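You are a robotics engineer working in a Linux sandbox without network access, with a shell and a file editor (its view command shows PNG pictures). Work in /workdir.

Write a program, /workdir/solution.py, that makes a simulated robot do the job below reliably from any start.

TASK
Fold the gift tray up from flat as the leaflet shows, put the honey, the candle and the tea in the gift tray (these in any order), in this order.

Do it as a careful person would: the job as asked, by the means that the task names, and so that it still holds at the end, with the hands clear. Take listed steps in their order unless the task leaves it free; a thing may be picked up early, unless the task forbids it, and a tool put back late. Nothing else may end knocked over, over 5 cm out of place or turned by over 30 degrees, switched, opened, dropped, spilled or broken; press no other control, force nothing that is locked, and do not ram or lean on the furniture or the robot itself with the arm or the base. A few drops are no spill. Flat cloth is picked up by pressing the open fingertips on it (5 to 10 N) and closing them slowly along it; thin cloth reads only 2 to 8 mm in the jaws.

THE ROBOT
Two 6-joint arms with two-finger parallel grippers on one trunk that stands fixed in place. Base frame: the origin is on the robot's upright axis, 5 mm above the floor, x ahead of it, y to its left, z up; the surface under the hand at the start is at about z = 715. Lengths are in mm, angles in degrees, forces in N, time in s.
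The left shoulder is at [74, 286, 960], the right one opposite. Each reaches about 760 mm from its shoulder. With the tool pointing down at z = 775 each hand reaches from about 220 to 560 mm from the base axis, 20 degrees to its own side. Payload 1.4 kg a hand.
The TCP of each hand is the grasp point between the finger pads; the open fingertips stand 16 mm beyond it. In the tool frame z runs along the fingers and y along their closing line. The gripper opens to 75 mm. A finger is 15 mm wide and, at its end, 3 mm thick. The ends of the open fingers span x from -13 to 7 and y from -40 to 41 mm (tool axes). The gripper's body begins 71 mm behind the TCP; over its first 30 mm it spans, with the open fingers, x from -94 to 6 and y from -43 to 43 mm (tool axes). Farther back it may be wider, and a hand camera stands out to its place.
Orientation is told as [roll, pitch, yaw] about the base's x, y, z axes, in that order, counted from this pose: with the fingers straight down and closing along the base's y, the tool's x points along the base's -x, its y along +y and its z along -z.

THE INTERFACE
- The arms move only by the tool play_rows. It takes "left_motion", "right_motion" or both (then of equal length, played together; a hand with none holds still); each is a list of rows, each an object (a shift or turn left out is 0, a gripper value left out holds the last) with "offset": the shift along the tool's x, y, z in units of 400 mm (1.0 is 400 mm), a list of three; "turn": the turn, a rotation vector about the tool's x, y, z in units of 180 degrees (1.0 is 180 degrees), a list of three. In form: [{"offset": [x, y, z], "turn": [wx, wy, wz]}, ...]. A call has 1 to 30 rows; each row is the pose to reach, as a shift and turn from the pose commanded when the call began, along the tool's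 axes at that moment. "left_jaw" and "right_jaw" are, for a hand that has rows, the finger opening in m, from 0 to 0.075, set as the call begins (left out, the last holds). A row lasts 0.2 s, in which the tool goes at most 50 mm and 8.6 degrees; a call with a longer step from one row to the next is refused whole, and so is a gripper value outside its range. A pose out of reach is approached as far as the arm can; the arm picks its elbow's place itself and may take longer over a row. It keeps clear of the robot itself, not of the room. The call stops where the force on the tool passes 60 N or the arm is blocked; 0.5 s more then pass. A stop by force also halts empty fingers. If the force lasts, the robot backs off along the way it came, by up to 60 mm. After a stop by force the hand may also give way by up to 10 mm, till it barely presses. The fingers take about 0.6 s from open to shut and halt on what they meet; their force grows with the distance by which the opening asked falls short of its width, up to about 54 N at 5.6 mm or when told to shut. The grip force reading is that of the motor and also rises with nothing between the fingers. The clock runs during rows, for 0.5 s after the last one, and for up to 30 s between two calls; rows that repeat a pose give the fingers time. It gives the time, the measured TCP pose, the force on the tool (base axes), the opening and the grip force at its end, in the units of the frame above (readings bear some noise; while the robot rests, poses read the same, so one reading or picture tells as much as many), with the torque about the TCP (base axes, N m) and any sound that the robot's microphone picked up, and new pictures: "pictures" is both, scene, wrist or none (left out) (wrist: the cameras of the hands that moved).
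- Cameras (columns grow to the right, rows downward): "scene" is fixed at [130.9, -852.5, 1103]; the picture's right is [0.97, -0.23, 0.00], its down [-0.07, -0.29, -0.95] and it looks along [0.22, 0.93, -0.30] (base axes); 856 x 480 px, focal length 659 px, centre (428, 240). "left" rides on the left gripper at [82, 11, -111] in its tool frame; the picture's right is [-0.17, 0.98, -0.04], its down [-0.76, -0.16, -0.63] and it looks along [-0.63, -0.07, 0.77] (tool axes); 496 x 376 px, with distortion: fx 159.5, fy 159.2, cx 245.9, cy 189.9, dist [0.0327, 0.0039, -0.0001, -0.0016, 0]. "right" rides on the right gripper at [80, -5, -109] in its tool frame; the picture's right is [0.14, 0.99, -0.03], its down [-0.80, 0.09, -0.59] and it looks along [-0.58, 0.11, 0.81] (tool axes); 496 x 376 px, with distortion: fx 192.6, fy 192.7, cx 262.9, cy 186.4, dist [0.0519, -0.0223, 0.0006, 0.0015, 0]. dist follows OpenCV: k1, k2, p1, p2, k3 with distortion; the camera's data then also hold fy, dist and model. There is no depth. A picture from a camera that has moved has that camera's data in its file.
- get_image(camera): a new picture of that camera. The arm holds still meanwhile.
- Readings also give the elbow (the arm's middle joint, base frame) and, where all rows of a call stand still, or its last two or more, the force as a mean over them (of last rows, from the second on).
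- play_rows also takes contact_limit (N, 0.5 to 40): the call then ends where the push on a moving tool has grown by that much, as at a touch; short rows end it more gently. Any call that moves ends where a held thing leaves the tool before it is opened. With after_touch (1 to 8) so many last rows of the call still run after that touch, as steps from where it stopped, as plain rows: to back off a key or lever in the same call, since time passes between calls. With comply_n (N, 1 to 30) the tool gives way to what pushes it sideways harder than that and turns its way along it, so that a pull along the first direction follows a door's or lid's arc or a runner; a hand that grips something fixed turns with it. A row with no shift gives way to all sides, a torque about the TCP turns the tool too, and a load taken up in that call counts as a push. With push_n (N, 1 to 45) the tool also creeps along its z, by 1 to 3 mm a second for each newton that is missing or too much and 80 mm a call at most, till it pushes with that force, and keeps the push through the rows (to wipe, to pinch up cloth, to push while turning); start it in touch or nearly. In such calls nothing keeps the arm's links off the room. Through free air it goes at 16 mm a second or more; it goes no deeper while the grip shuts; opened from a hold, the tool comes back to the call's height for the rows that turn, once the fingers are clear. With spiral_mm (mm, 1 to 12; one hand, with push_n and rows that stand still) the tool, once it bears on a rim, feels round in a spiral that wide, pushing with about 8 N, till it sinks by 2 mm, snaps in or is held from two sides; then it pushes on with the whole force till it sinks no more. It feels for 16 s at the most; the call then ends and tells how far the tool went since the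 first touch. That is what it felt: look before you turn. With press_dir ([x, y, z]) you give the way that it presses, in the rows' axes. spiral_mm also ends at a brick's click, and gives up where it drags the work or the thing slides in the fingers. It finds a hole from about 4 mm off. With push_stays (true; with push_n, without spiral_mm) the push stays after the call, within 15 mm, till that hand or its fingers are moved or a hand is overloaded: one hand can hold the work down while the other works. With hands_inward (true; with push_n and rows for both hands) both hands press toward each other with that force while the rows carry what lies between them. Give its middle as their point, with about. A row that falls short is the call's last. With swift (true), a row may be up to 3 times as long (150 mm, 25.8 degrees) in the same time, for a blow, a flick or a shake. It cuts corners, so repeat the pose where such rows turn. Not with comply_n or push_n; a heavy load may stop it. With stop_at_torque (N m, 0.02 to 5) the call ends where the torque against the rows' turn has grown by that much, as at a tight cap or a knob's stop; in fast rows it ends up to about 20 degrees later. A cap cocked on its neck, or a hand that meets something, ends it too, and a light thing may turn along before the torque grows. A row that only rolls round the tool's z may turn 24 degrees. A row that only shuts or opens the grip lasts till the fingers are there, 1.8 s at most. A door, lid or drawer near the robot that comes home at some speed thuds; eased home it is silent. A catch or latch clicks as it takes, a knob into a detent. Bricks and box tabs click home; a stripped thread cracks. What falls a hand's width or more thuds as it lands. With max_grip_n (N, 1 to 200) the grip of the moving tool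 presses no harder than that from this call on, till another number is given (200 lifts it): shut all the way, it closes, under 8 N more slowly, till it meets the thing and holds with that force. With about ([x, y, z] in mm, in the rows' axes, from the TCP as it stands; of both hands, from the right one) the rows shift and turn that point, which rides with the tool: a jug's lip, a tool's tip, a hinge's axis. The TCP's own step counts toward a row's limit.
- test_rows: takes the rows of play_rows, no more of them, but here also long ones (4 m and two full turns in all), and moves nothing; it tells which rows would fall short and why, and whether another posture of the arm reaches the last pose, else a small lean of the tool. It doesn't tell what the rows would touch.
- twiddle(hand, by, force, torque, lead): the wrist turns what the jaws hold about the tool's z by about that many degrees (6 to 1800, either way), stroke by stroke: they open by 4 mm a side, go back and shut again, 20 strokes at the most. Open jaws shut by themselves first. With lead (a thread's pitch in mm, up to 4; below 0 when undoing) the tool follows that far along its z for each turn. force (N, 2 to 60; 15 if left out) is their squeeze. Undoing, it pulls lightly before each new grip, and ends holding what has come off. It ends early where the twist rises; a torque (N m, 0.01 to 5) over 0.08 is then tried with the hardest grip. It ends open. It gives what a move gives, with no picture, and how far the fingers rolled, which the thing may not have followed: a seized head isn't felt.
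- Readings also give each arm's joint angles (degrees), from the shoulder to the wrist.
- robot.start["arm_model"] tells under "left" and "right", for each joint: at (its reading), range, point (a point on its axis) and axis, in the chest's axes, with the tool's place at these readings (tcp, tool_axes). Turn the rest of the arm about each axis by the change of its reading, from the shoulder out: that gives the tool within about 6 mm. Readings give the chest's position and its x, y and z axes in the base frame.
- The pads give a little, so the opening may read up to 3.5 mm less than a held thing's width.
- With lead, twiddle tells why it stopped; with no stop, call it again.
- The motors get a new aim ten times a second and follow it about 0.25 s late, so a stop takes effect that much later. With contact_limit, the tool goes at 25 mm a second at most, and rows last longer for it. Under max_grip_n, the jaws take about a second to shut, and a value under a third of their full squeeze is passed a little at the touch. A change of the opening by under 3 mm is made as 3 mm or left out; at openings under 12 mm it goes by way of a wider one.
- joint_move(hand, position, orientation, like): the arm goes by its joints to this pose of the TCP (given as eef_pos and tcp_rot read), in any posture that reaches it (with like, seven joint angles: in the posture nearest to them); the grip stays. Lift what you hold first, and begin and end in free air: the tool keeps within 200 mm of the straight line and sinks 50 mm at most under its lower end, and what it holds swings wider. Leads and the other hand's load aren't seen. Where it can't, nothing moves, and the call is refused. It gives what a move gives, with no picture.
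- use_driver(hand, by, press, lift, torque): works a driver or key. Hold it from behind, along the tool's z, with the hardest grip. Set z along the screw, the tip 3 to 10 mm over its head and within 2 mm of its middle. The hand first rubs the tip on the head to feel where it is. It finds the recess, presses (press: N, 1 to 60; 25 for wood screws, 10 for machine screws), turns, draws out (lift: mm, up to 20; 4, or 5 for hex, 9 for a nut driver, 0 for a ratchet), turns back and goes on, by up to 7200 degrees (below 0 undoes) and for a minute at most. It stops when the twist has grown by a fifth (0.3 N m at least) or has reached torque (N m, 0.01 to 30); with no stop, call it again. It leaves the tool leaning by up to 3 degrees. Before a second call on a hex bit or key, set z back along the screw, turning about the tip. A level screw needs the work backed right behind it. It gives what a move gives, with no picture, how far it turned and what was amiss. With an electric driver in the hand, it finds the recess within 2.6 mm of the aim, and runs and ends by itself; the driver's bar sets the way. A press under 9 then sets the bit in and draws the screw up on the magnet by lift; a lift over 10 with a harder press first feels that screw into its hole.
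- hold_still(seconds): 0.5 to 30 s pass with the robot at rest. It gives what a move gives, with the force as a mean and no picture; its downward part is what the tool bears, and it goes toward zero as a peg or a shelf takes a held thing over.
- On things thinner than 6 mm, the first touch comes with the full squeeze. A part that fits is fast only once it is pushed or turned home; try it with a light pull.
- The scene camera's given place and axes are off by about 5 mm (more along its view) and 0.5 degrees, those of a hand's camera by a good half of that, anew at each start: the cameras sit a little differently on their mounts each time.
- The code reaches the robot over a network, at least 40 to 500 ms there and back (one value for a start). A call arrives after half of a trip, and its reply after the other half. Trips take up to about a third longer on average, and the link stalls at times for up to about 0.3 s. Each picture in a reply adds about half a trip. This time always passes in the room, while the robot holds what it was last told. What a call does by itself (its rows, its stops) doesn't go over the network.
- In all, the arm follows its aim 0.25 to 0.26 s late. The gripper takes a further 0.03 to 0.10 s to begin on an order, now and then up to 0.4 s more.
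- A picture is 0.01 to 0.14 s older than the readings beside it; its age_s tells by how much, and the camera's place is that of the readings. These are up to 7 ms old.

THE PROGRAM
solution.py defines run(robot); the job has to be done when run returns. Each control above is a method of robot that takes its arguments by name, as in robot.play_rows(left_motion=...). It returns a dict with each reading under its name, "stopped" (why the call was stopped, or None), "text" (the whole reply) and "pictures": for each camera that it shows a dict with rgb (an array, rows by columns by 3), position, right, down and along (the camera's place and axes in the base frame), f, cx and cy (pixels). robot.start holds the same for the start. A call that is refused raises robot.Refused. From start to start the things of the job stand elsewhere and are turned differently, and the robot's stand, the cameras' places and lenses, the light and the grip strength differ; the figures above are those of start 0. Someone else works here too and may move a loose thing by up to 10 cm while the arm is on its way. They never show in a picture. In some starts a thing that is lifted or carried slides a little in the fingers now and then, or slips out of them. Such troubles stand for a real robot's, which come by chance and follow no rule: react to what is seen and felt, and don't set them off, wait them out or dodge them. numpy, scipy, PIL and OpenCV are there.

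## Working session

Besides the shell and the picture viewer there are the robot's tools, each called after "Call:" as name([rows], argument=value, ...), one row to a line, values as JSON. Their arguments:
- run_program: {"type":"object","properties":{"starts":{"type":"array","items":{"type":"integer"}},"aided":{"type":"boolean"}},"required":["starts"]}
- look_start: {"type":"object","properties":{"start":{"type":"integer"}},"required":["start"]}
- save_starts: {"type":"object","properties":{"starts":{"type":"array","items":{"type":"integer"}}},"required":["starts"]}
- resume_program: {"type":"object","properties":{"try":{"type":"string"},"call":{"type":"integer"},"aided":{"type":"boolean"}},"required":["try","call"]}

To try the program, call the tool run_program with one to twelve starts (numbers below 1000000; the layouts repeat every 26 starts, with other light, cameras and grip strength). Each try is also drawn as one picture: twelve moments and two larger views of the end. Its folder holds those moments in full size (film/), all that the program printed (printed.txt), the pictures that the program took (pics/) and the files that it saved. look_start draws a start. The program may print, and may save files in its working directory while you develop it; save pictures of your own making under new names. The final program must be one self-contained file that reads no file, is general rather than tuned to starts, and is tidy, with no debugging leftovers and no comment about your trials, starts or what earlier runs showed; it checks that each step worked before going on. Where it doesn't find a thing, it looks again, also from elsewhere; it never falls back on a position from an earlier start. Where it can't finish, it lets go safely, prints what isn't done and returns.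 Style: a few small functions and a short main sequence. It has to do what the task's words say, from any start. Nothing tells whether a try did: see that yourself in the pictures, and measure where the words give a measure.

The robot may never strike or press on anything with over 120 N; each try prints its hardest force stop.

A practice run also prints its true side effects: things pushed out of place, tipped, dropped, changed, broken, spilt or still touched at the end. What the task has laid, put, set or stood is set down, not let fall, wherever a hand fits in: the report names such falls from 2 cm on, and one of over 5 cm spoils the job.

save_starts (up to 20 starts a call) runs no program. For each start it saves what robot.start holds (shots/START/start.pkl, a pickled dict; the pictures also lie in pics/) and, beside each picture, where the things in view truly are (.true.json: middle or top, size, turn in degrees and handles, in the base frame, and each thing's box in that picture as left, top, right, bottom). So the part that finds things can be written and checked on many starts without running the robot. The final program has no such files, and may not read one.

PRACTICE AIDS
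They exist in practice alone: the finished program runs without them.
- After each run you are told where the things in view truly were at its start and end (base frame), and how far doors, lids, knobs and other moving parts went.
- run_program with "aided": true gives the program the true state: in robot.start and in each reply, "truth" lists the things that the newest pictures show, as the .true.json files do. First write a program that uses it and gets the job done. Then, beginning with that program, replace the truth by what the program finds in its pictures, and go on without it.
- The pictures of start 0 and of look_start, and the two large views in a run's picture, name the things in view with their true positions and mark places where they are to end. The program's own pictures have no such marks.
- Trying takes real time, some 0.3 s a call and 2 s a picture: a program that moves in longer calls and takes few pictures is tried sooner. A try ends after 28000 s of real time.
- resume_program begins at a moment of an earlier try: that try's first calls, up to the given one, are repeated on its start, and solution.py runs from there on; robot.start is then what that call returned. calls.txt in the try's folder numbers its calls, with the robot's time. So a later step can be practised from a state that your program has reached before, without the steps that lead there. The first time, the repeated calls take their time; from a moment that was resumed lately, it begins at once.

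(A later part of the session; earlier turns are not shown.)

```bash
cd /workdir && wc -l src/*.py && cat mk.sh && cat src/2_arm.py
```

```text
   85 src/1_geometry.py
  257 src/2_arm.py
  143 src/3_model.py
  266 src/4_vision.py
  153 src/5_bench.py
  145 src/5_look.py
  343 src/6_strokes.py
  169 src/7_fold.py
  151 src/8_pack.py
   20 src/9_main.py
   76 src/debug.py
   34 src/state.py
 1842 total
# usage: mk.sh [HELP(0/1)] [RESUME] [experiment file] ; mk.sh final
cd /workdir
cat src/[1-9]_*.py > solution.py
[ "$1" = final ] && exit
printf '\n\nHELP = %s; RESUME = "%s"\n' "${1:-0}" "$2" >> solution.py
cat src/state.py src/debug.py $3 >> solution.py
python3 -c "import solution"
# ---------------------------------------------------------------- the arms

JOINTS = [0, 1, 3, 4, 5, 6]
STIFFNESS = np.radians([80e3, 80e3, 80e3, 10e3, 10e3, 10e3])  # of the motors, N mm a degree
FLEX = np.array([0.12, 0.11, 0.09, 0.1, 0.37, 0.45]) / 1000  # beyond the motors, degrees a N mm
MOST_GIVE = 170
TIP = pose((1, 0, 16))
# Balls that fill a finger (x, z, radius) and the palm, wrist and camera (x, y, z, radius), from the fingertips.
FINGER = np.array([(4, -2, 2), (3, -14, 2.5), (3, -28, 3.3), (0, -42, 6), (-3, -56, 9), (-6, -70, 12), (-5, -2, 2),
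                   (-15, -14, 2.5), (-26, -28, 3.3), (-36, -42, 5), (-50, -56, 6), (-70, -68, 7), (-88, -74, 7)])
PALM = np.array([(x, y, -92, 12) for x in (-85, -58, -32, -5) for y in (-31, 0, 31)]
                + [(-45, 0, z, 31) for z in (-130, -158, -186)] + [(50, 0, -118, 10), (95, 0, -132, 22)])


def forward(side, q):
    """The TCP's pose, the joints' axes and a point on each of them."""
    links = [((60, 300 * side, 960), (0, 0, -side)), ((20.1, 0, 0), (0, 1, 0)), ((0, 0, 264), (0, 1, 0)),
             ((-60, 0, 245), (0, 1, 0)), ((0, 0, 74.4), (-side, 0, 0)), ((0, 0, 0), (0, 0, -side))]
    T, axes, points = np.eye(4), [], []
    for (offset, axis), angle in zip(links, q - np.array([0, 0, 0, 0, 90, 0])):
        T = T @ pose(offset, np.multiply(axis, angle))
        axes.append(T[:3, :3] @ axis)
        points.append(T[:3, 3])
    return T @ pose((44, 0, 166)), np.array(axes), np.array(points)


def inverse(side, T):
    """The joint angles for a pose of the TCP; out of reach, the elbow comes out straight."""
    wrist = apply(T, (-44, 0, -166)) - (60, 300 * side, 960)
    R = pose(turn=(0, 0, -bearing(wrist))) @ T
    pitch = bearing((R[2, 2], R[0, 2])) % 360
    r, z = norm(wrist[:2]) - 20.1 - 74.4 * sin(pitch), wrist[2] - 74.4 * cos(pitch)
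    upper, fore = 264, np.hypot(60, 245)
    bend = np.degrees(np.arccos(np.clip((r * r + z * z - upper ** 2 - fore ** 2) / (2 * upper * fore), -1, 1)))
    shoulder = bearing((z, r)) - bearing((upper + fore * cos(bend), fore * sin(bend)))
    elbow = bend + bearing((245, 60))
    return np.array([-side * bearing(wrist), shoulder, elbow, pitch - shoulder - elbow,
                     90 + side * bearing((norm(R[1, :2]), R[1, 2])), -side * bearing((R[1, 1], R[1, 0]))])


def fingers(width):
    x, z, r = FINGER.T
    return np.vstack([np.c_[x, side * (width / 2 + r), z, r] for side in (1, -1)])


class Key:
    """A pose on a stroke, with the opening there and the push (force, moment) that the fingertips exert.

    jaw is the opening asked for, if less than width. With rest=0 the move flows on into the next key.
    load is the item in the jaws, placed from the fingertips; they keep their hold on it.
    A spare key is left out once the stroke has clicked.
    """

    def __init__(self, T, width=0, push=(0, 0, 0), jaw=None, grip=200, rest=1, speed=60, exact=False, load=None,
                 spare=False):
        self.T, self.width, self.push, self.load = T, width, np.r_[push, 0.0, 0.0, 0.0][:6], load
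        self.jaw, self.grip = width if jaw is None else jaw, grip
        self.rest, self.speed, self.exact, self.spare = rest, speed, exact, spare


class Arm:
    """One soft arm: takes true fingertip poses and allows for its joints' errors, sag and friction."""

    def __init__(self, robot, name, pair):
        self.robot, self.name, self.pair = robot, name, pair
        self.side = 1 if name == "left" else -1
        self.foot = pose((60, 300 * self.side, 920))
        self.limits = np.array(robot.start["arm_model"][name]["range"])[JOINTS]
        self.limits[2, 0] = 25
        self.error = np.zeros(18)  # of the joints' zeros, the foot's pose and the camera's pose
        self.clicks, self.adrift = 0, True
        self.note(robot.start)
        self.take_up()
        self.mount = inv(self.reading @ TIP) @ camera_pose(robot.start["pictures"][name])

    def note(self, reply):
        turn = Rotation.from_euler("xyz", reply[self.name + "_tcp_rot"], degrees=True).as_rotvec()
        self.reading = pose(reply[self.name + "_eef_pos"], np.degrees(turn)) @ hand((0, 0, 0), 0)
        self.q = inverse(self.side, self.reading)
        self.width, self.squeeze = reply[self.name + "_gripper_width"], reply[self.name + "_gripper_force"]
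        self.reply = reply

    def take_up(self):
        """Take the pose that is read for the one commanded."""
        self.sent, self.goal, self.motor = self.reading, self.q, self.q
        self.sense, self.trim, self.push = np.zeros(6), np.zeros(6), np.zeros(6)

    def anchor(self):
        """Command the pose that is read, so that later rows start from a known pose."""
        reply = self.robot.joint_move(hand=self.name, position=self.reply[self.name + "_eef_pos"],
                                      orientation=self.reply[self.name + "_tcp_rot"],
                                      like=self.reply[self.name + "_joint angles"])
        self.take_up()
        self.note(reply)
        self.adrift = False

    def let_go(self, height):
        """Stop pushing, open unless shut and rise straight to this height, from wherever a stop has left the hand."""
        width = max(self.width + 16, 64) * (self.width > 1)
        for rise in (0, 1):
            self.anchor()
            with suppress(Setback):
                T = self.target()
                self.follow([Key(raised(T, rise * max(0, height - T[2, 3])), width)])
        self.anchor()

    def torque(self, q, push, point=TIP):
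        """The joints' torques for a push, cut down where the arm would give so far that it counts as blocked."""
        T, axes, points = forward(self.side, q)
        levers = np.cross(axes, (T @ point)[:3, 3] - points)
        torque = levers @ push[:3] + axes @ push[3:]
        return torque * MOST_GIVE / max(MOST_GIVE, norm(np.radians(torque / STIFFNESS) @ levers))

    def sag(self, q):
        return FLEX * self.torque(q, np.array([0, 0, -15, 0, 0, 0]), pose((-35, 0, -130)))

    def stance(self, error):
        return self.foot @ twist(error[6:12]) @ inv(self.foot)

    def tip(self, q, error=None):
        """Where the fingertips truly are when the joints read q."""
        error = self.error if error is None else error
        return self.stance(error) @ forward(self.side, q + error[:6] + self.sag(q))[0] @ TIP

    def eye(self, q, error):
        return self.tip(q, error) @ self.mount @ twist(error[12:])

    def posture(self, T):
        """The true joint angles with the fingertips at T."""
        return inverse(self.side, inv(self.stance(self.error)) @ T @ inv(TIP))

    def joints(self, T):
        q = self.posture(T) - self.error[:6]
        return q - self.sag(q)

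    def strained(self, key):
        """Where the fingertips would go if nothing bore the key's push."""
        q = self.joints(key.T)
        return self.tip(q + self.torque(q, key.push) * (FLEX + 1 / STIFFNESS))

    def margin(self, T):
        q = self.posture(T) - self.error[:6]
        return min((q - self.limits[:, 0]).min(), (self.limits[:, 1] - q).min())

    def target(self):
        return self.tip(self.goal)

    def here(self):
        return self.tip(self.q - FLEX * self.torque(self.q, self.push))

    def bears_on(self, T):
        return self.push.any() and steps(self.target(), T, 15, 8) == 1

    def balls(self, T, width, load=None):
        """Balls that fill the fingers, palm, wrist, camera, wrist motor and forearm, in that order, and the load."""
        _, axes, points = forward(self.side, self.posture(T))
        body = np.vstack([fingers(width), PALM])
        body[:, :3] = apply(T, body[:, :3])
        motor = [(*(points[4] + self.side * axes[4] * s), r) for s, r in ((40, 31), (72, 36))]
        forearm = [(*p, 38) for p in np.linspace(points[3], points[2], 6)]
        return np.vstack([body, motor, forearm] + [(*p, 0) for p in (apply(T, load.corners()) if load else [])])

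    def command(self, q, push):
        """The TCP pose to ask for, so that the joints come to rest at q under this push."""
        torque = self.torque(q, push)
        motor = q + FLEX * torque
        self.sense = np.clip(self.sense + (motor - self.motor) / 0.1, -1, 1)
        self.goal, self.push, self.motor = q, push, motor
        points = forward(self.side, q)[2]
        friction = np.array([0.4, norm((points[4] - points[1])[:2]) / 300, 0.8, 0.7, 0.62, 0.62])
        aim = motor + self.sense * friction + self.trim + torque / STIFFNESS
        aim += np.array([0, -0.5, 1, -0.5, 0, 0]) * max(0, self.limits[2, 0] + 1 - aim[2])  # short of reach, not aside
        return forward(self.side, np.clip(aim, *(self.limits + (1, -1)).T))[0]

    def play(self, track, key=None):
        """Go through a list of (joint angles, push), one row or more for each, with the jaws set as for key."""
        poses = [self.sent]
        for q, push in track:
            A, B = poses[-1], self.command(q, push)
            n = steps(A, B, 48, 8.3)
            poses += [blend(A, B, (i + 1) / n) for i in range(n)]
        for i in range(1, len(poses), 30):
            shifts = inv(self.sent) @ np.array(poses[i:i + 30])
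            call = {self.name + "_motion": [{"offset": (T[:3, 3] / 400).tolist(), "turn": (rotvec(T) / 180).tolist()}
                                            for T in shifts]}
            if key and not key.load:
                call.update({self.name + "_jaw": float(np.clip(key.jaw, 0, 75)) / 1000, "max_grip_n": key.grip})
            self.note(self.robot.play_rows(**call))
            self.sent = poses[i:i + 30][-1]
            self.clicks += self.reply["text"].count("click")
            if self.reply["stopped"] or "out of reach" in self.reply["text"]:
                return self.halted(track, key)

    def halted(self, track, key):
        """A stop has halted both arms on this track; go on only if it was card that slid off a pad."""
        for arm in self.pair:
            arm.note(self.reply)
            arm.take_up()
            arm.adrift = True
        if "held thing" not in self.reply["text"] or not key or key.load:
            raise Setback(self.reply["stopped"] or "the %s arm fell short of a pose" % self.name)
        self.play(track[1 + np.argmin([norm(q - self.q) for q, _ in track]):], key)

    def follow(self, keys):
        """Move through the keys in straight lines."""
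        track, T, push, clicks = [], self.target(), self.push, self.clicks
        for key in keys:
            if key.spare and self.clicks > clicks and self.squeeze < 8:
                continue
            presses = key.push[2] < -20 <= push[2] or key.jaw < key.width
            if presses and (self.here() - self.target())[2, 3] > 14:
                self.adrift = True
                raise Setback("the %s hand is held up above the place where it is to press" % self.name)
            n = steps(T, key.T, key.speed / 5, min(key.speed / 12, 7))
            for i in range(1, n + key.rest + 1):
                share = min(1, i / min(3, n + key.rest))
                track.append((self.joints(blend(T, key.T, min(1, i / n))), push + share * (key.push - push)))
            T, push = key.T, key.push
            if key.rest:
                self.play(track, key)
                track = []
            if key.exact:
                self.settle()

    def close_on(self, width, force):
        """Close step by step on a thing about this wide till the grip passes force; one go would crush a carton.

        The jaws make no move under 3 mm, so for a light grip they gain a millimetre at a time by opening in between.
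        """
        for _ in range(40):
            for change in (3, -4) if force < 5 and self.width < width + 10 else (-3,):
                self.play([(self.goal, self.push)], Key(self.target(), self.width + change))
            if self.squeeze > force:
                return
            if self.width < width - 12:
                break
        raise Setback("there is nothing between the fingers")

    def holds(self):
        """Whether a thing is in the jaws; a light grip takes a few readings to tell from the noise."""
        for _ in range(3):
            if self.squeeze > 0.55:
                return True
            self.play([(self.goal, self.push)])
        return False

    def settle(self):
        """Work off what friction has left between the goal and the reading."""
        for _ in range(3):
            if distance(self.here(), self.target()) > 1.2:
                miss = self.motor - self.q
                short = miss * self.sense > 0
                self.trim = np.clip(self.trim + np.where(short, miss, 0), -1, 1)
                self.sense = np.where(~short & (np.abs(miss) > 0.1), 0.8 * np.sign(miss), self.sense)
                self.play([(self.goal, self.push)] * 2)
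```

```bash
cd /workdir && cat src/8_pack.py src/9_main.py
```

```text
# ---------------------------------------------------------------- packing

GRIPS = {"honey": 13, "candle": 13, "tea": 1.5}
SLANTS = (0, -15, 15, -30, 30, -40, -50, -58)
BERTHS = np.array([(-24, 56), (-24, -56), (24, 0)])


def pick_stroke(bench, name, heading, tilt, slack):
    """Take an item by its sides, a little below its top, and lift it."""
    item = bench.things[name]
    footing, height = item.footing(), np.ptp(item.corners()[:, 2])
    T = footing @ pose((0, 0, max(22, height - 22)), (0, 0, heading)) @ hand((0, 0, 0), 0, (tilt, 0)) @ pose((3, 0, 14))
    width = np.ptp(item.corners() @ T[:3, 1])
    wide, before = min(75, width + slack), T @ pose((0, 0, -45))
    return [Key(raised(before, 40), wide), Key(before, wide), Key(T, wide, exact=True),
            Key(raised(before, 40), width, load=item.moved(inv(T) @ item.T))]


def put_stroke(held, spot, heading, tray):
    """Set the item of the key held down in the tray, press it lightly on the base and let go."""
    hold = inv(held.load.moved(held.T @ held.load.T).footing()) @ held.T
    T = tray.T @ pose((*spot, 3), (0, 0, heading + 90 - bearing(hold[:3, 1]))) @ hold
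    wide, laden = min(75, held.width + 16), partial(Key, width=held.width, load=held.load)
    return [laden(raised(T, 75)), laden(raised(T, 40), rest=0), laden(raised(T, 16), exact=True),
            laden(raised(T, -2), push=-2 * UP, speed=25, rest=2),
            Key(raised(T, -2), wide, rest=3), Key(raised(T, 30), wide, rest=0, speed=40),
            Key(raised(T, max(80, 112 + (tray.T - T)[2, 3])), wide)]


def plan_put(bench, name, arm, held):
    shifts = [(0, 0), (10, 0), (-10, 0), (0, 8), (0, -8), (0, 25), (0, -25), (48, 0), (-48, 0)]
    options = [(norm(shift) / 80, arm, partial(put_stroke, held, berth + shift, heading))
               for berth, shift, heading in product(BERTHS, shifts, range(-135, 136, 15))
               if (np.abs(berth + shift) < (36, 70)).all()]
    return bench.choose(options, bench.tray, [name])[2](bench.tray)


def plan_pick(bench, name):
    """The best hold on an item, judged by taking it and by putting it in the tray."""
    def transfer(arm, heading, tilt, slack, _):
        keys = pick_stroke(bench, name, heading, tilt, slack)
        hold = arm, tilt, 0 if item.round() else heading
        if hold not in puts and arm.margin(keys[-1].T) >= 0:
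            puts[hold] = plan_put(bench, name, arm, keys[-1])
        return keys + puts.get(hold, [])

    item, options, puts = bench.things[name], [], {}
    for arm, heading, tilt, slack in product(bench.arms, range(0, 360, 15 if item.round() else 90), SLANTS, (34, 18)):
        width = pick_stroke(bench, name, heading, tilt, slack)[-1].width
        cost = abs(tilt) / 100 + width / 50 + 9 * (width > 62) - slack / 80 + distance(arm.foot, item.T) / 2000
        options.append((cost, arm, partial(transfer, arm, heading, tilt, slack)))
    return bench.choose(options, bench.tray, [name])


def refit(bench, view, name):
    """Refit an item to the view; if it is not where it was thought to be, it has gone astray."""
    item = bench.things.pop(name)
    fitted, error = fit_item([item_evidence(view, item, bench.things.values())], item, False)
    if error < 0.2 and distance(item.T, fitted.T) < 25:
        bench.things[name] = fitted
        bench.vague.discard(name)
    else:
        bench.astray[name] = item


def round_up(bench):
    """Find the items that have gone astray, looking first where they were last."""
    for name, item in list(bench.astray.items()):
        arm = min(bench.arms, key=lambda arm: distance(arm.foot, item.T))
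        bench.park(bench.other(arm))
        with suppress(Setback):
            inspect(bench, arm)
        views = [bench.view(arm.name)]
        for heading, aside in ((30, 40), (-30, -40)):
            bench.hover(arm, np.r_[item.T[:2, 3] + (0, aside), bench.tray.T[2, 3]], 170, heading)
            views.append(bench.view(arm.name))
        bench.things[name] = search(bench, item, views)
        del bench.astray[name]


def take(bench, name):
    """Pick an item up; gives the arm and the keys that it went through."""
    clearance, arm, stroke = plan_pick(bench, name)
    if clearance < -TIGHT:
        raise Setback("there is no room to take the " + name)
    bench.park(bench.other(arm))
    bench.release(arm)
    bench.travel(arm, stroke(bench.tray)[0])
    for stage in (slice(0, 2), slice(1, 3)):
        refit(bench, bench.view(arm.name, near=bench.things[name]), name)
        if bench.astray:
            raise Setback("the %s has moved" % name)
        keys = stroke(bench.tray)[:4]
        if bench.choose([(0, arm, stroke)], bench.tray, [name])[0] < min(0, clearance - 0.1):
            raise Setback("the %s needs another hold" % name)
        arm.follow(keys[stage])
    bench.astray[name] = bench.things.pop(name)
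    arm.close_on(keys[-1].width, GRIPS[name])
    arm.follow(keys[-1:])
    if not arm.holds():
        raise Setback("the %s is not in the jaws" % name)
    return arm, keys


def carry(bench, name):
    """Take one item to the tray and see that it, and all that were there, are in it."""
    arm, pick = take(bench, name)
    held = pick[-1]
    try:
        bench.travel(arm, plan_put(bench, name, arm, held)[0])
        track(bench, arm, load=held.load)
        put = plan_put(bench, name, arm, held)
        bench.travel(arm, put[0])
    except Setback:
        bench.astray[name] = held.load.moved(arm.here() @ held.load.T)
        if arm.holds():  # set it back where it stood
            bench.travel(arm, held)
            arm.follow([Key(pick[-2].T, held.width, load=held.load)] + pick[-2::-1])
        raise
    arm.follow(put[1:4])
    bench.astray[name] = held.load.moved(raised(put[3].T, 2) @ held.load.T)
    arm.follow(put[4:])
    bench.things[name] = bench.astray.pop(name)
    inspect(bench, arm)
    view = bench.view(arm.name)
    for packed in [name for name in GRIPS if name not in unpacked(bench)]:
        refit(bench, view, packed)


def unpacked(bench):
    def inside(item):
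        return (np.abs(apply(inv(bench.tray.T), item.T[:3, 3])[:2]) < (54, 82)).all()

    return [name for name in GRIPS if name in bench.astray or not inside(bench.things[name])]


def pack_next(bench):
    """Of the items that stand free, take the one that needs the most tilt: it needs the most room in the tray."""
    def rank(name):
        clearance, _, stroke = plan_pick(bench, name)
        return min(clearance, 0.5), round(stroke(bench.tray)[0].T[2, 2], 2)

    round_up(bench)
    if unpacked(bench):
        carry(bench, max(unpacked(bench), key=rank))


def pack(bench):
    repeat(bench, partial(pack_next, bench), lambda: not unpacked(bench), 12, "put all three items in the tray")


# ---------------------------------------------------------------- the job

def withdraw(bench):
    """Take both hands clear of the work."""
    for arm in sorted(bench.arms, key=lambda arm: arm.push.any()) * 2:
        with suppress(Setback, bench.robot.Refused):
            bench.recover()
            bench.park(arm)


def run(robot):
    bench = Bench(robot)
    try:
        repeat(bench, partial(survey, bench), lambda: bench.brink is not None, 3, "find the tray and the three items")
        fold_tray(bench)
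        pack(bench)
        print("Done: the tray is folded and the honey, the candle and the tea are in it.")
    except GivenUp as step:
        print("Not done: could not %s; the steps after it are left undone." % step)
    withdraw(bench)
```

```bash
cd /workdir && cat src/5_bench.py src/6_strokes.py
```

```text
# ---------------------------------------------------------------- the workplace

CUBE = np.array(list(product((1, -1), repeat=3)))
TIGHT = 0.25  # a clearance under this is worth some trouble to avoid


def rest_pose(arm):
    return hand((290, 345 * arm.side, 930), 0)


def towards_foot(arm, T, lean):
    """A lean of the wrist towards the arm's own foot, which lengthens the reach."""
    way = (arm.foot - T)[:2, 3]
    return lean * way / norm(way)


class Bench:
    """The robot and what it knows of the things on the table."""

    def __init__(self, robot):
        self.robot, self.arms = robot, []
        self.arms += [Arm(robot, name, self.arms) for name in ENDS]
        self.tray, self.things = Tray(pose((380, 0, 720))), {}
        self.tabs = {end + " outer": 0 for end in ENDS}  # how many have clicked into their slots
        self.astray = {}  # items that are no longer where they were last seen
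        self.vague = set(GRIPS)  # items that have been seen from afar only
        self.unseen = None  # the arm and panel of a stroke whose outcome has not been looked at
        self.failed = []  # (arm, stroke) that have not worked
        self.brink = None  # an upright plane behind which there surely is table

    def other(self, arm):
        return self.arms[arm is self.arms[0]]

    def clearance(self, arm, keys, tray, skip, rival):
        """How safely the arm passes these keys: 0 is barely, 1 is with ease. skip names what it may touch."""
        first = -1 if keys[-1].push.any() else 0  # a holding hand is in place before the other one comes
        aims = [(arm.strained(key), key.width) for key in keys[first:] if key.push.any()]
        score = min([arm.margin(key.T) for key in keys] + [arm.margin(T) + 5 for T, _ in aims]) / 8
        if score < 0:
            return score - 5
        passed = [arm.balls(key.T, key.width, key.load) for key in keys]
        A, B = np.vstack(passed[first:] + [arm.balls(*aim) for aim in aims]), np.vstack(passed)
        scores = [1, score, (TRUNK.gap(A) - 12) / 20, ((B[:, 2] - B[:, 3])[B[:, 3] > 4].min() - tray.T[2, 3]) / 8,
                  ((cdist(A[:, :3], rival[:, :3]) - A[:, 3:] - rival[:, 3]).min() - 10) / 20]
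        scores += [(thing.gap(B) - 2) / (30 if name in self.vague else 15)
                   for name, thing in self.things.items() if name not in skip]
        if any(key.load for key in keys):  # a load, whose balls have no radius, tips if it so much as grazes a rim
            scores += [panel.gap(B[B[:, 3] == 0]) / 14 for panel in tray.solids(skip)]
        return min(scores + [(panel.gap(B) + 3) / 8 for panel in tray.solids(skip)])

    def choose(self, options, tray, skip=(), rival=None):
        """The best of (cost, arm, stroke) as (clearance, arm, stroke); a stroke gives the keys for a tray.

        The other arm is taken to be at rest unless rival gives its balls.
        """
        best, choice = -np.inf, None
        resting = {self.other(arm): arm.balls(rest_pose(arm), 0) for arm in self.arms}
        for cost, arm, stroke in sorted(options, key=lambda option: option[0]):
            if 1 - cost <= best:
                break
            clearance = self.clearance(arm, stroke(tray), tray, skip, resting[arm] if rival is None else rival)
            failures = sum(a is arm and s.func is stroke.func and str(s.args) == str(stroke.args)
                           for a, s in self.failed)
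            merit = clearance - cost - 0.3 * (clearance < TIGHT) - (clearance < 0) - 0.3 * min(failures, 3)
            if merit > best:
                best, choice = merit, (clearance, arm, stroke)
        return choice

    def travel(self, arm, key, skip=()):
        """Go to the key by the joints, by a higher way if the straight one is tight."""
        def track(*stops):
            path = []
            for a, b in zip(stops, stops[1:]):
                n = 1 + int(np.abs((b - a) / (3.5, 3.5, 4, 4, 4, 6)).max())
                path += list(np.linspace(a, b, n + 1)[1:])
            return path[:-1] + [end + share * (([start] + path)[-2] - end) for share in (0.4, 0.1, 0, 0)]

        def higher(q, angle):
            return np.clip(q + (0, -angle, 0, angle, 0, 0), arm.limits[:, 0] + 5, arm.limits[:, 1] - 5)

        def ease(path):
            keys = [Key(arm.tip(q), key.width, load=key.load) for q in path]
            return self.clearance(arm, keys, self.tray, skip, rival)

        start, end, other = arm.goal, arm.joints(key.T), self.other(arm)
        rival, home = other.balls(other.target(), other.width), arm.joints(rest_pose(arm))
        routes = [track(start, end)] + [track(start, higher(start, a), *via, higher(end, a), end)
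                                        for via in ([], [home]) for a in (8, 16, 26)]
        enough = min(0.8, ease([start, end]) - 0.1)
        route = next((r for r in routes if ease(r) >= enough), None) or max(routes, key=ease)
        arm.trim = np.zeros(6)
        arm.play([(q, np.zeros(6)) for q in route], key)

    def release(self, arm):
        """Take the hand off the tray if it is holding it down."""
        if arm.push.any():
            self.send_home(self.other(arm))
            arm.follow([Key(arm.target()), Key(raised(arm.target(), 90), speed=100)])

    def send_home(self, arm):
        if steps(arm.target(), rest_pose(arm), 20, 10) > 1:
            self.travel(arm, Key(rest_pose(arm), arm.width * (arm.width > 1)))

    def park(self, arm):
        self.release(arm)
        self.send_home(arm)

    def recover(self):
        """After a stop: let go, rise clear and take up a known pose again, the working hand before the holding one."""
        for arm in sorted(self.arms, key=lambda arm: arm not in (self.unseen or ())) * 2:
            if arm.adrift or self.unseen and not arm.push.any() and arm.here()[2, 3] < self.tray.T[2, 3] + 70:
                arm.let_go(self.tray.T[2, 3] + 110)

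    def view(self, camera, near=None, load=None):
        """What a camera sees now, with the hands and their load masked."""
        picture = self.robot.get_image(camera=camera)["pictures"][camera]
        T, covers = camera_pose(picture), [TRUNK.corners()]
        for arm in self.arms:
            B = arm.balls(arm.here(), arm.width, load if arm.name == camera else None)
            P = B[:, None, :3] + (1.1 * B[:, None, 3:] + 1.5) * (CUBE @ arm.here()[:3, :3].T)
            parts = np.split(P, (13, 26, 38, 41, 43, 45, 51))
            if arm.name == camera:
                T = arm.eye(arm.q, arm.error)
                del parts[4]
            covers += [np.vstack(part) for part in parts if len(part)]
        return View(picture, T, covers, self.tops(near))

    def tops(self, near=None):
        """Where the table is to be expected: round the tray, or round the item near."""
        if near:
            return [Solid(pose((*near.T[:2, 3], self.tray.T[2, 3])), (0, 0, 0), 130).corners()]
        return [Solid(self.tray.T, (140, 290, 0)).corners()]

    def tray_evidence(self, view):
        bodies = [thing.corners() for thing in self.things.values()]
        return Evidence(view, view.red, bodies, bodies, ramp(blur(view.yellow + view.green, 3), 0.5, 0.7))

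    def hover(self, arm, point, height, heading=0, lean=(0, 0)):
        """Bring the arm's camera over a point, as nearly as it can at this height, heading and lean."""
        def stroke(turn, tilt, extra, _):
            T = hand(point, heading + turn, lean + towards_foot(arm, pose(point), tilt))
            return [Key(raised(pose((*towards_foot(arm, T, 2.5 * tilt), 0)) @ T, height + extra))]

        other = self.other(arm)
        options = [(abs(turn) / 150 + tilt / 80 + extra / 250, arm, partial(stroke, turn, tilt, extra))
                   for turn, tilt, extra in product((0, 25, -25, 50, -50), (0, 10, 20, 30, 45), (0, 40, 90))]
        self.release(arm)
        clearance, _, best = self.choose(options, self.tray, (), other.balls(other.target(), other.width))
        if clearance < 0:
            raise Setback("there is no room for the %s hand to look" % arm.name)
        self.travel(arm, best(self.tray)[0])


# ---------------------------------------------------------------- strokes

def astride(H, x, y, z, roll, width, heading, tilt):
    """The hand closing across the crease H, its inner fingertip at (x, y, z), rolled inwards about the crease."""
    return H @ pose((x, y, z), (0, roll, 0)) @ hand((-width / 2, 0, abs(tilt) / 10), heading, (0, tilt))


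def land(T, width, force, height=90, aside=(0, 0, 0)):
    """Come down on T, from a little aside, and bear on it."""
    above = pose(aside) @ T
    return [Key(raised(above, height), width), Key(raised(above, 40), width, rest=0, speed=80),
            Key(raised(above, 9), width, rest=0, speed=80), Key(raised(T, 7), width, exact=True),
            Key(raised(T, -2), width, speed=25), Key(raised(T, -2), width, -4 * UP),
            Key(raised(T, -2), width, -force * UP, rest=2)]


def hold_stroke(spot, tray):
    """Bear on the base at one end and brace it against the hand that works at the other."""
    keys = land(tray.T @ spot, 0, 32)
    return keys + [Key(keys[-1].T, 0, keys[-1].push[:3] - 3 * np.sign(spot[1, 3]) * tray.T[:3, 1])]


def drag_stroke(route, spot, heading, tilt, tray):
    """Bear on the base and drag the tray along the route; this shifts it but cannot turn it."""
    grip, way = hand((0, spot, 3), heading, (tilt, 0)), (route[-1] - tray.T)[:3, 3]
    slide = [Key(T @ grip, 0, 1.8 * way / norm(way) - 7 * UP, rest=0) for T in route]
    return land(tray.T @ grip, 0, 6) + slide + [Key(slide[-1].T, rest=3), Key(raised(slide[-1].T, 90), speed=100)]


def wall_stroke(name, spot, heading, tilt, roll, tray):
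    """Pin the base with one finger, press the wall's edge with the other and roll the wall up with the hand.

    A flat wall needs a firm grip; the base is then pinned close to the crease, which catches the finger if it slides.
    """
    H, angle, length = tray.hinge(name), tray.angles[name], 53.5
    out, up, flat = length * cos(angle), length * sin(angle), angle < 10
    inset, force = 2.5 if flat else min(50, 72 - out), 32
    shut = dict(jaw=max(13, inset * cos(roll) + 3 - inset * sin(roll) * np.tan(np.radians(75 - roll))),
                grip=34 if flat else 12)

    def at(a, width, z=-0.5):
        return astride(H, inset, spot, z, a, width, heading, tilt)

    def pinned(a, width, share=1, **how):
        """share moves the load from the outer finger (-1) to the inner one (1)."""
        moment = force * width * cos(a) / 2 - np.interp(width, (20, 70), (250, 60))
        return Key(at(a, width), width, np.r_[-force * UP, H[:3, 1] * share * moment], speed=18, **how)

    def span(a):
        rise = np.clip((up + inset * sin(a)) / length, 0, 0.75)
        return min(out + inset, length * np.sqrt(1 - rise ** 2) + inset * cos(a))

    if flat:
        keys = land(at(-3, 63, 1.5), 63, force, 80) + [pinned(-3, 54, -0.2)]
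    else:
        keys = land(at(-3, 75, 1.5), 75, force, 80, H[:3, 0] * min(0, 62 - out - inset))
    keys += [pinned(-3, span(0), 0.7, rest=3, **shut), pinned(1, span(0), rest=3 * flat, **shut)]
    keys += [pinned(a, span(a), rest=8 * (a == roll), **shut) for a in range(8, roll + 1, 8)]
    keys += [Key(at(a, 75), 75, -10 * UP, rest=a == 0) for a in (roll, roll / 2, 0)]
    return keys + [Key(keys[-1].T, 75), Key(raised(keys[-1].T, 80), 75, speed=100)]


def crease_stroke(name, spot, heading, tilt, roll, tray):
    """Press a wall far over with one finger, till the other meets the base, so that it springs back to upright."""
    H, span = tray.hinge(name), 13.5 / sin(roll)

    def key(angle, radius, lean=roll, width=span, force=0, height=0, **how):
        x, _, z = apply(pose(turn=(0, angle, 0)), (-radius, 0, -1.5)) + apply(pose(turn=(0, lean, 0)), (width, 0, 0))
        push = 3.5 * bool(force) * H[:3, 0] - force * UP
        return Key(astride(H, x, spot, z + height, lean, width, heading, tilt), width, push, **how)

    come = [key(40, 50, 0, 65, height=58), key(40, 50, 0, 65), key(80, 35, 12)]
    press = [key(105, 36, force=1), key(118, 39, force=4), key(130, 40, force=8), key(142, 40, force=15),
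             key(155, 40, force=32, rest=20, speed=18), key(150, 40, force=8), key(120, 38)]
    return come + press + come[::-1]


def grip_stroke(name, route, spot, heading, tilt, tray):
    """Take a standing wall by its faces and move the tray along the route with it."""
    def at(T, angle, radius=37):
        wall = T @ PANELS[name].hinge @ pose(turn=(0, angle, 0))
        return wall @ pose((-radius, spot, 0), (0, -90, 0)) @ hand((0, 0, 0), heading, (0, tilt))

    angle, shut = min(90, tray.angles[name] + 5), dict(jaw=0, grip=18)
    first, last = at(tray.T, angle), at(route[-1], angle)
    keys = [Key(at(tray.T, angle, 100), 45), Key(first, 45, exact=True), Key(first, 3, rest=3, **shut)]
    keys += [Key(at(T, angle), 3, rest=0, **shut) for T in route] + [Key(last, 3, **shut)]
    return keys + [Key(last, 50), Key(raised(last, -8), 30), Key(raised(last, 32), 30), Key(raised(last, 32), rest=2)]


def ear_stroke(name, heading, swivel, lean, tray):
    """Sweep an ear far round its crease with the shut fingers, so that it springs back to square."""
    H, angle, up = tray.hinge(name), tray.angles[name], np.sign(PANELS[name].corners[0, 1])
    low = fingers(0)[fingers(0)[:, 2] > -30]

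    def at(a, off=0):
        s = (a + 25) / 181
        T = tray.T @ hand((0, 0, 0), heading + up * swivel * s, lean + 12 * s * (H[:3, 2] @ tray.T[:3, :2]))
        E = H @ pose(turn=(0, a, 0))
        bulge = (low[:, :3] @ T[:3, :3].T @ E[:3, 2] + low[:, 3]).max()
        T[:3, 3] = apply(E, (-48, up * np.interp(a, (0, 65, 90, 150), (12, 26, 24, 14)), -1.5 - off - bulge))
        return T

    keys = [Key(raised(at(angle, 10), 70)), Key(at(angle, 10))]
    keys += [Key(at(a), rest=10 * (a == 156)) for a in np.linspace(angle, 156, 9)]
    return keys + [Key(at(115), rest=0), Key(at(78)), Key(raised(at(78), 65))]


def nudge_stroke(outer, spot, heading, tilt, roll, tray):
    """Slide the shut fingers along the table against the far edge of a flat end flap and curl it up by friction."""
    H, flat = tray.hinge(outer), tray.bent(dict.fromkeys(family(outer), 0))

    def at(a, off=0, z=0):
        E = flat.bent(dict(zip(family(outer), a * np.array([0.2, 0.4, 0.4])))).frame(family(outer)[-1])
        edge = apply(inv(H) @ E, (-52.2 - off, 0, 0))
        return astride(H, edge[0], spot, edge[2] + z, min(roll, 24 - a / 2.5), 5, heading, tilt)

    def push(a):
        """Hard and flat at first, so that the edge does not slip off the finger."""
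        return (H @ pose(turn=(0, a * min(1, a / 36), 0)))[:3, :3] @ (max(8, 14 - a / 6), 0, 0.8 + a / 30)

    keys = [Key(at(0, 7, 90)), Key(at(0, 7, 45), rest=0), Key(at(0, 7, 6), exact=True),
            Key(at(0, 7, -2), push=-3 * UP, speed=25), Key(at(0, 0, -2), push=H[:3, :3] @ (13, 0, -3), rest=2)]
    keys += [Key(at(a), push=push(a), rest=7 * (a == 84), speed=25 if a < 30 else 40) for a in range(12, 85, 12)]
    return keys + [Key(at(84, 25)), Key(at(0, 30, 110), rest=3)]


def hoist_stroke(outer, heading, tilt, roll, tray):
    """Take the upright far half of an end flap by its faces and draw the near half up with it."""
    H, start = tray.hinge(outer), np.clip(tray.curl(outer) - 90, -25, roll)
    spot = apply(inv(H) @ tray.frame(family(outer)[-1]), (-26, 0, 0))

    def key(share, width, back=0, force=0, **how):
        angle, lean = np.array([tray.angles[outer], start]) * (1 - share) + np.array([95, roll]) * share
        x, _, z = spot if share == 0 else (30 * sin(lean) - 55 * cos(angle), 0, 30 * cos(lean) + 55 * sin(angle))
        T = astride(H, x, 0, z, lean, 0, heading, tilt) @ pose((0, 0, -back))
        return Key(T, width, H[:3, :3] @ (force * sin(angle), 0, force * cos(angle)), **how)

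    keys = [key(0, 45, 60), key(0, 45, exact=True), key(0, 3, rest=3, jaw=0, grip=18)]
    keys += [key(share, 3, 0, 3, rest=8 * (share == 1), jaw=0, grip=18) for share in (0.2, 0.4, 0.6, 0.8, 1)]
    return keys + [key(0.55, 3, jaw=0, grip=18), key(0.55, 45), key(0.55, 45, 45)]


def prop_stroke(name, spot, heading, tilt, tray):
    """Pin the base with one finger and with the other draw a wall that has come to lean outwards back to upright."""
    def at(width, force=0, height=0, **how):
        T = astride(tray.hinge(name), 18, spot, 1.5 + height, 9, width, heading, tilt)
        return Key(T, width, -force * UP, **how)

    keys = land(at(62).T, 62, 10, 80) + [at(width, 10, -2) for width in (52, 42, 34)]
    return keys + [at(25, 10, -2, jaw=22, grip=4, rest=3), at(36, 10, -2), at(36), at(50, height=10), at(50, height=80)]


def end_keys(H, heading, tilt, rows, wrings, grip):
    """Keys astride an end, from rows (x, z, roll, width, inward push, downward push); in wrings the jaws are shut.

    Rolling the shut jaws inwards draws the inner wall down, till its tabs snap into their slots.
    """
    def key(x, z, roll, width=0, inward=0, down=0, **how):
        T = astride(H, x, 0, z, roll, width, heading, tilt)
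        return Key(T, width, inward * H[:3, 0] - down * UP, exact=z == 4, **how)

    keys = [key(*row) for row in rows]
    for i, wring in enumerate(wrings):
        keys += [key(*row, jaw=0, grip=grip, rest=2, spare=i > 0) for row in wring]
        keys += [key(15, wring[-1][1] + 1, 6, 28, spare=i > 0)]
    return keys + [key(41, 15, 0, 75), key(41, 90, 0, 75)]


def end_stroke(outer, heading, tilt, lean, tray):
    """Scoop a lifted end flap up and over the ears, tuck it down inside and wring it."""
    scoop = [(-122, 85, -12), (-122, 45, -12), (-122, 4, -12), (-102, 5, -20), (-82, 26, -lean),
             (-60, 12, -lean, 0, 2.5, 0.5), (-52, 28, -lean, 0, 2.2, 1.2), (-36, 46, -28, 15, 0.9, 1.2)]
    over = [(-24, 63, -28, 45), (-10, 75, -28, 45), (8, 78, -28, 45), (24, 70, -24, 45), (33, 56, -20, 45)]
    tuck = [(37, 40, -12, 46), (36, 20, 0, 42), (25, 12, 0, 28), (27, 10, 16, 39)]
    wring = [(23, 11, 16, 34), (18, 12, 8, 25), (10, 13, 0, 12), (9, 12, 8, 15, 0, 5), (9, 12, 14, 20, 0, 9),
             (9, 12, 18, 23, 0, 10), (9, 12, 18, 23)]
    return end_keys(tray.hinge(outer), heading, tilt, scoop + over + tuck, [wring, wring[2:]], 28)


def force_stroke(outer, heading, tilt, lean, roll, height, tray):
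    """Raise an end that has sprung open again, press its stiff top crease down and wring it hard near the top."""
    scoop = [(-100, 85, -12), (-100, 45, -12), (-100, 4, -12), (-72, 6, -lean), (-50, 6, -lean), (-42, 20, -45),
             (-31, 34, -50)]
    over = [(-13, 55, -50, 55), (4, 76, -50, 55), (28, 74, -44, 48), (29, 66, -50, 48, 4)]
    press = [(20, 50, -50, width, 11, down) for width, down in ((27, 6), (27, 20), (27, 35), (21, 35), (21, 12))]
    tuck = [(21, 54, -50, 36, 3), (24, 42, -25, 29, 2), (19, height, 0, 27)]
    wring = [(9, height, a, 10 + a / 3, 0, 0.9 * a) for a in np.linspace(0, roll, 5)] + [(9, height, roll, 16, 0, 9)]
    return end_keys(tray.hinge(outer), heading, tilt, scoop + over + press + tuck, [wring], 200)


def seat_stroke(outer, heading, tilt, tray):
    """Press on the top of a shut end, so that its tabs go right home."""
    T = tray.hinge(outer) @ hand((6, 0, 56), heading, (0, tilt))
    return land(T, 0, 27, 60) + [Key(raised(T, -2), push=-27 * UP, rest=8), Key(T), Key(raised(T, 60))]


# ---------------------------------------------------------------- plans: lists of (clearance, arm, stroke)

TILTS = (0, 10, -10, 20, -20)
SPOTS = (0, 35, -35, 70, -70)


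def plan_wall(bench, name, tray):
    variants = product(bench.arms, SPOTS, (90, -90), TILTS[:1 if tray.angles[name] < 5 else 5], (40, 32))
    options = [(abs(spot) / 600 + abs(tilt) / 50 - roll / 30, arm,
                partial(wall_stroke, name, spot, heading, tilt, roll)) for arm, spot, heading, tilt, roll in variants]
    return [bench.choose(options, tray, family(name))]


def with_holder(bench, arm, options, tray, skip, swing=()):
    """Have the other arm hold the base down at its own end, clear of the working arm and of the balls in swing."""
    holder = bench.other(arm)
    places = product(((0, 0), (0, -12), (20, -24), (-25, 0)), ((62, 0), (62, 12), (55, 24)), range(-90, 61, 30))
    spots = [hand((x, y * holder.side, 3 + np.hypot(back, lean) / 7), heading * holder.side, (back, lean * holder.side))
             for (x, back), (y, lean), heading in places]
    holds = [(2 * norm(T[:2, 2]) + abs(apply(T, (-22, 0, -55))[0]) / 80 - 0.6 * holder.bears_on(tray.T @ T),
              holder, partial(hold_stroke, T)) for T in spots]
    spot = min(spots, key=lambda T: apply(T, (-45, 0, -180)) @ (0.3, -holder.side, 0))  # the one most out of the way
    for _ in range(2):
        job = bench.choose(options, tray, skip, holder.balls(tray.T @ spot, 0))
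        swept = [arm.balls(key.T, key.width) for key in job[2](tray)]
        hold = bench.choose(holds, tray, (), np.vstack([*swept, *swing]))
        spot = hold[2].args[0]
        if job[0] > 0.7:
            break
    return [hold, job]


def plan_crease(bench, name, tray):
    def plan(arm):
        own = arm.side * PANELS[name].hinge[1, 1]
        options = [(spot / 300 + abs(tilt) / 50 - roll / 60, arm,
                    partial(crease_stroke, name, own * spot, heading, tilt, roll))
                   for spot, heading, tilt, roll in product((45, 65, 85), (90, -90), TILTS, (22, 16))]
        return with_holder(bench, arm, options, tray, family(name), swing)

    edge = np.linspace((-53.5, -100, 0), (-53.5, 100, 0), 21)
    swing = [(*p, -8) for a in range(95, 156, 12) for p in apply(tray.bent({name: a}).frame(name), edge)]
    return max(map(plan, bench.arms), key=ease)


def plan_ear(bench, name, tray):
    end, wall, _ = name.split()
    arm, sense = bench.arms[end == "right"], np.sign(PANELS[name].corners[0, 1])
    leans = [(0, 0)] + [(size, way) for size in (12, 24) for way in range(0, 360, 45)]
    options = []
    for heading, swivel, (size, way) in product(arm.side * np.arange(0, 136, 15), (0, 45), leans):
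        angles = np.array([0, 30, 156, 156])
        askew = heading + sense * (swivel * angles / 156 - angles) - (0 if wall == "front" else 180)
        leading = np.maximum(0, cos(askew) - 0.15).sum()  # the fingers' sloping side should trail
        options.append((size / 100 + swivel / 600 + leading / 4, arm,
                        partial(ear_stroke, name, heading, swivel, size * np.array([cos(way), sin(way)]))))
    return with_holder(bench, arm, options, tray, [name])


def plan_nudge(bench, outer, tray):
    arm = bench.arms["right" in outer]
    options = [(abs(spot) / 200 + abs(tilt) / 25 - roll / 20, arm,
                partial(nudge_stroke, outer, spot, heading, tilt, roll))
               for spot, heading, tilt, roll in product((0, 10, -10), (90, -90), TILTS, (8, 0))]
    return with_holder(bench, arm, options, tray, family(outer))


def plan_hoist(bench, outer, tray):
    arm = bench.arms["right" in outer]
    options = [(abs(tilt) / 50 - roll / 60, arm, partial(hoist_stroke, outer, heading, tilt, roll))
               for heading, tilt, roll in product((90, -90), TILTS, (20, 10, 0))]
    return with_holder(bench, arm, options, tray, family(outer))


def plan_prop(bench, name, tray):
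    options = [(abs(tilt) / 50 + abs(spot) / 300, arm, partial(prop_stroke, name, spot, heading, tilt))
               for arm, spot, heading, tilt in product(bench.arms, SPOTS[:3], (90, -90), TILTS)]
    return [bench.choose(options, tray, [name])]


def plan_end(bench, outer, tray):
    arm, variants = bench.arms["right" in outer], list(product((90, -90), TILTS, (42, 35, 28)))
    if tray.curl(outer) < 68 and tray.angles[outer] < 20:
        options = [(abs(tilt) / 50 - lean / 40, arm, partial(end_stroke, outer, heading, tilt, lean))
                   for heading, tilt, lean in variants]
    else:
        height = (39, 43, 36, 46)[sum(stroke.func is force_stroke for _, stroke in bench.failed) % 4]
        options = [(abs(tilt) / 50 - lean / 40 - roll / 16, arm,
                    partial(force_stroke, outer, heading, tilt, lean, roll, height))
                   for (heading, tilt, lean), roll in product(variants, (24, 18))]
    return with_holder(bench, arm, options, tray, [name for name in PANELS if arm.name in name])


def plan_seat(bench, outer, tray):
    options = [(abs(tilt) / 50 + abs(turn) / 100, arm, partial(seat_stroke, outer, heading + turn, tilt))
               for arm, heading, turn, tilt in product(bench.arms, (0, 180), (0, 25, -25), TILTS[:3])]
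    return [bench.choose(options, tray, PANELS)]


def plan_move(bench, route, tray):
    """Move the tray by a standing wall, or else by dragging it."""
    if tray.standing():
        options = [(abs(spot) / 600 + abs(tilt) / 70, arm, partial(grip_stroke, wall, route, spot, heading, tilt))
                   for wall, arm, spot, heading, tilt in product(tray.standing(), bench.arms, SPOTS, (90, -90), TILTS)]
        return [bench.choose(options, tray, PANELS)]
    options = [(abs(spot) / 200 + abs(tilt) / 60, arm, partial(drag_stroke, route, spot, heading, tilt))
               for arm, spot, heading, tilt in product(bench.arms, (0, 40, -40), range(-90, 91, 30), (0, -15, -30))]
    return [bench.choose(options, tray)]


def ease(plan):
    return min(clearance for clearance, _, _ in plan)


def awkwardness(T):
    """How far a pose of the tray is from the one that both arms reach best."""
    return norm(((T[0, 3] - 385) / 40, T[1, 3] / 150, bearing(T[:3, 0]) / 14))


def routes(bench):
    """Ways to unlike poses on which the tray touches nothing and stays on the table, the handiest first."""
    tray = bench.tray
    rim, body = (apply(inv(tray.T), tray.rim(names)) for names in (PANELS, WALLS))

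    def room(T):
        balls = np.c_[apply(T, rim * (1, 1, 0.4)), np.zeros(len(rim))]
        on_table = (apply(T, body) @ bench.brink[:3]).min() + bench.brink[3]
        return np.array([thing.gap(balls) for thing in bench.things.values()] + [on_table + 18])

    moves = sorted(product((-15, 0, 15), (-20, 0, 20), (-6, 0, 6) if tray.standing() else (0,)), key=np.count_nonzero)
    found, seen = [((0, 0, 0), [tray.T], np.minimum(room(tray.T) - 2, 18))], {(0, 0, 0)}
    for (x, y, a), route, needed in found:
        for cell in [(x + dx, y + dy, a + da) for dx, dy, da in moves]:
            if cell not in seen and abs(cell[0]) <= 135 and abs(cell[1]) <= 180 and abs(cell[2]) <= 54:
                seen.add(cell)
                T = pose((*cell[:2], 0)) @ tray.T @ pose(turn=(0, 0, cell[2]))
                gaps = room(T)
                if (gaps >= needed).all():
                    found.append((cell, route + [T], np.maximum(needed, np.minimum(gaps - 4, 12))))
    given = []
    for cell, route, _ in sorted(found, key=lambda f: awkwardness(f[1][-1]) + norm(f[0][:2]) / 150):
        if all((np.abs(np.subtract(cell, other)) > (20, 25, 7)).any() for other in given):
            given.append(cell)
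            yield route
```

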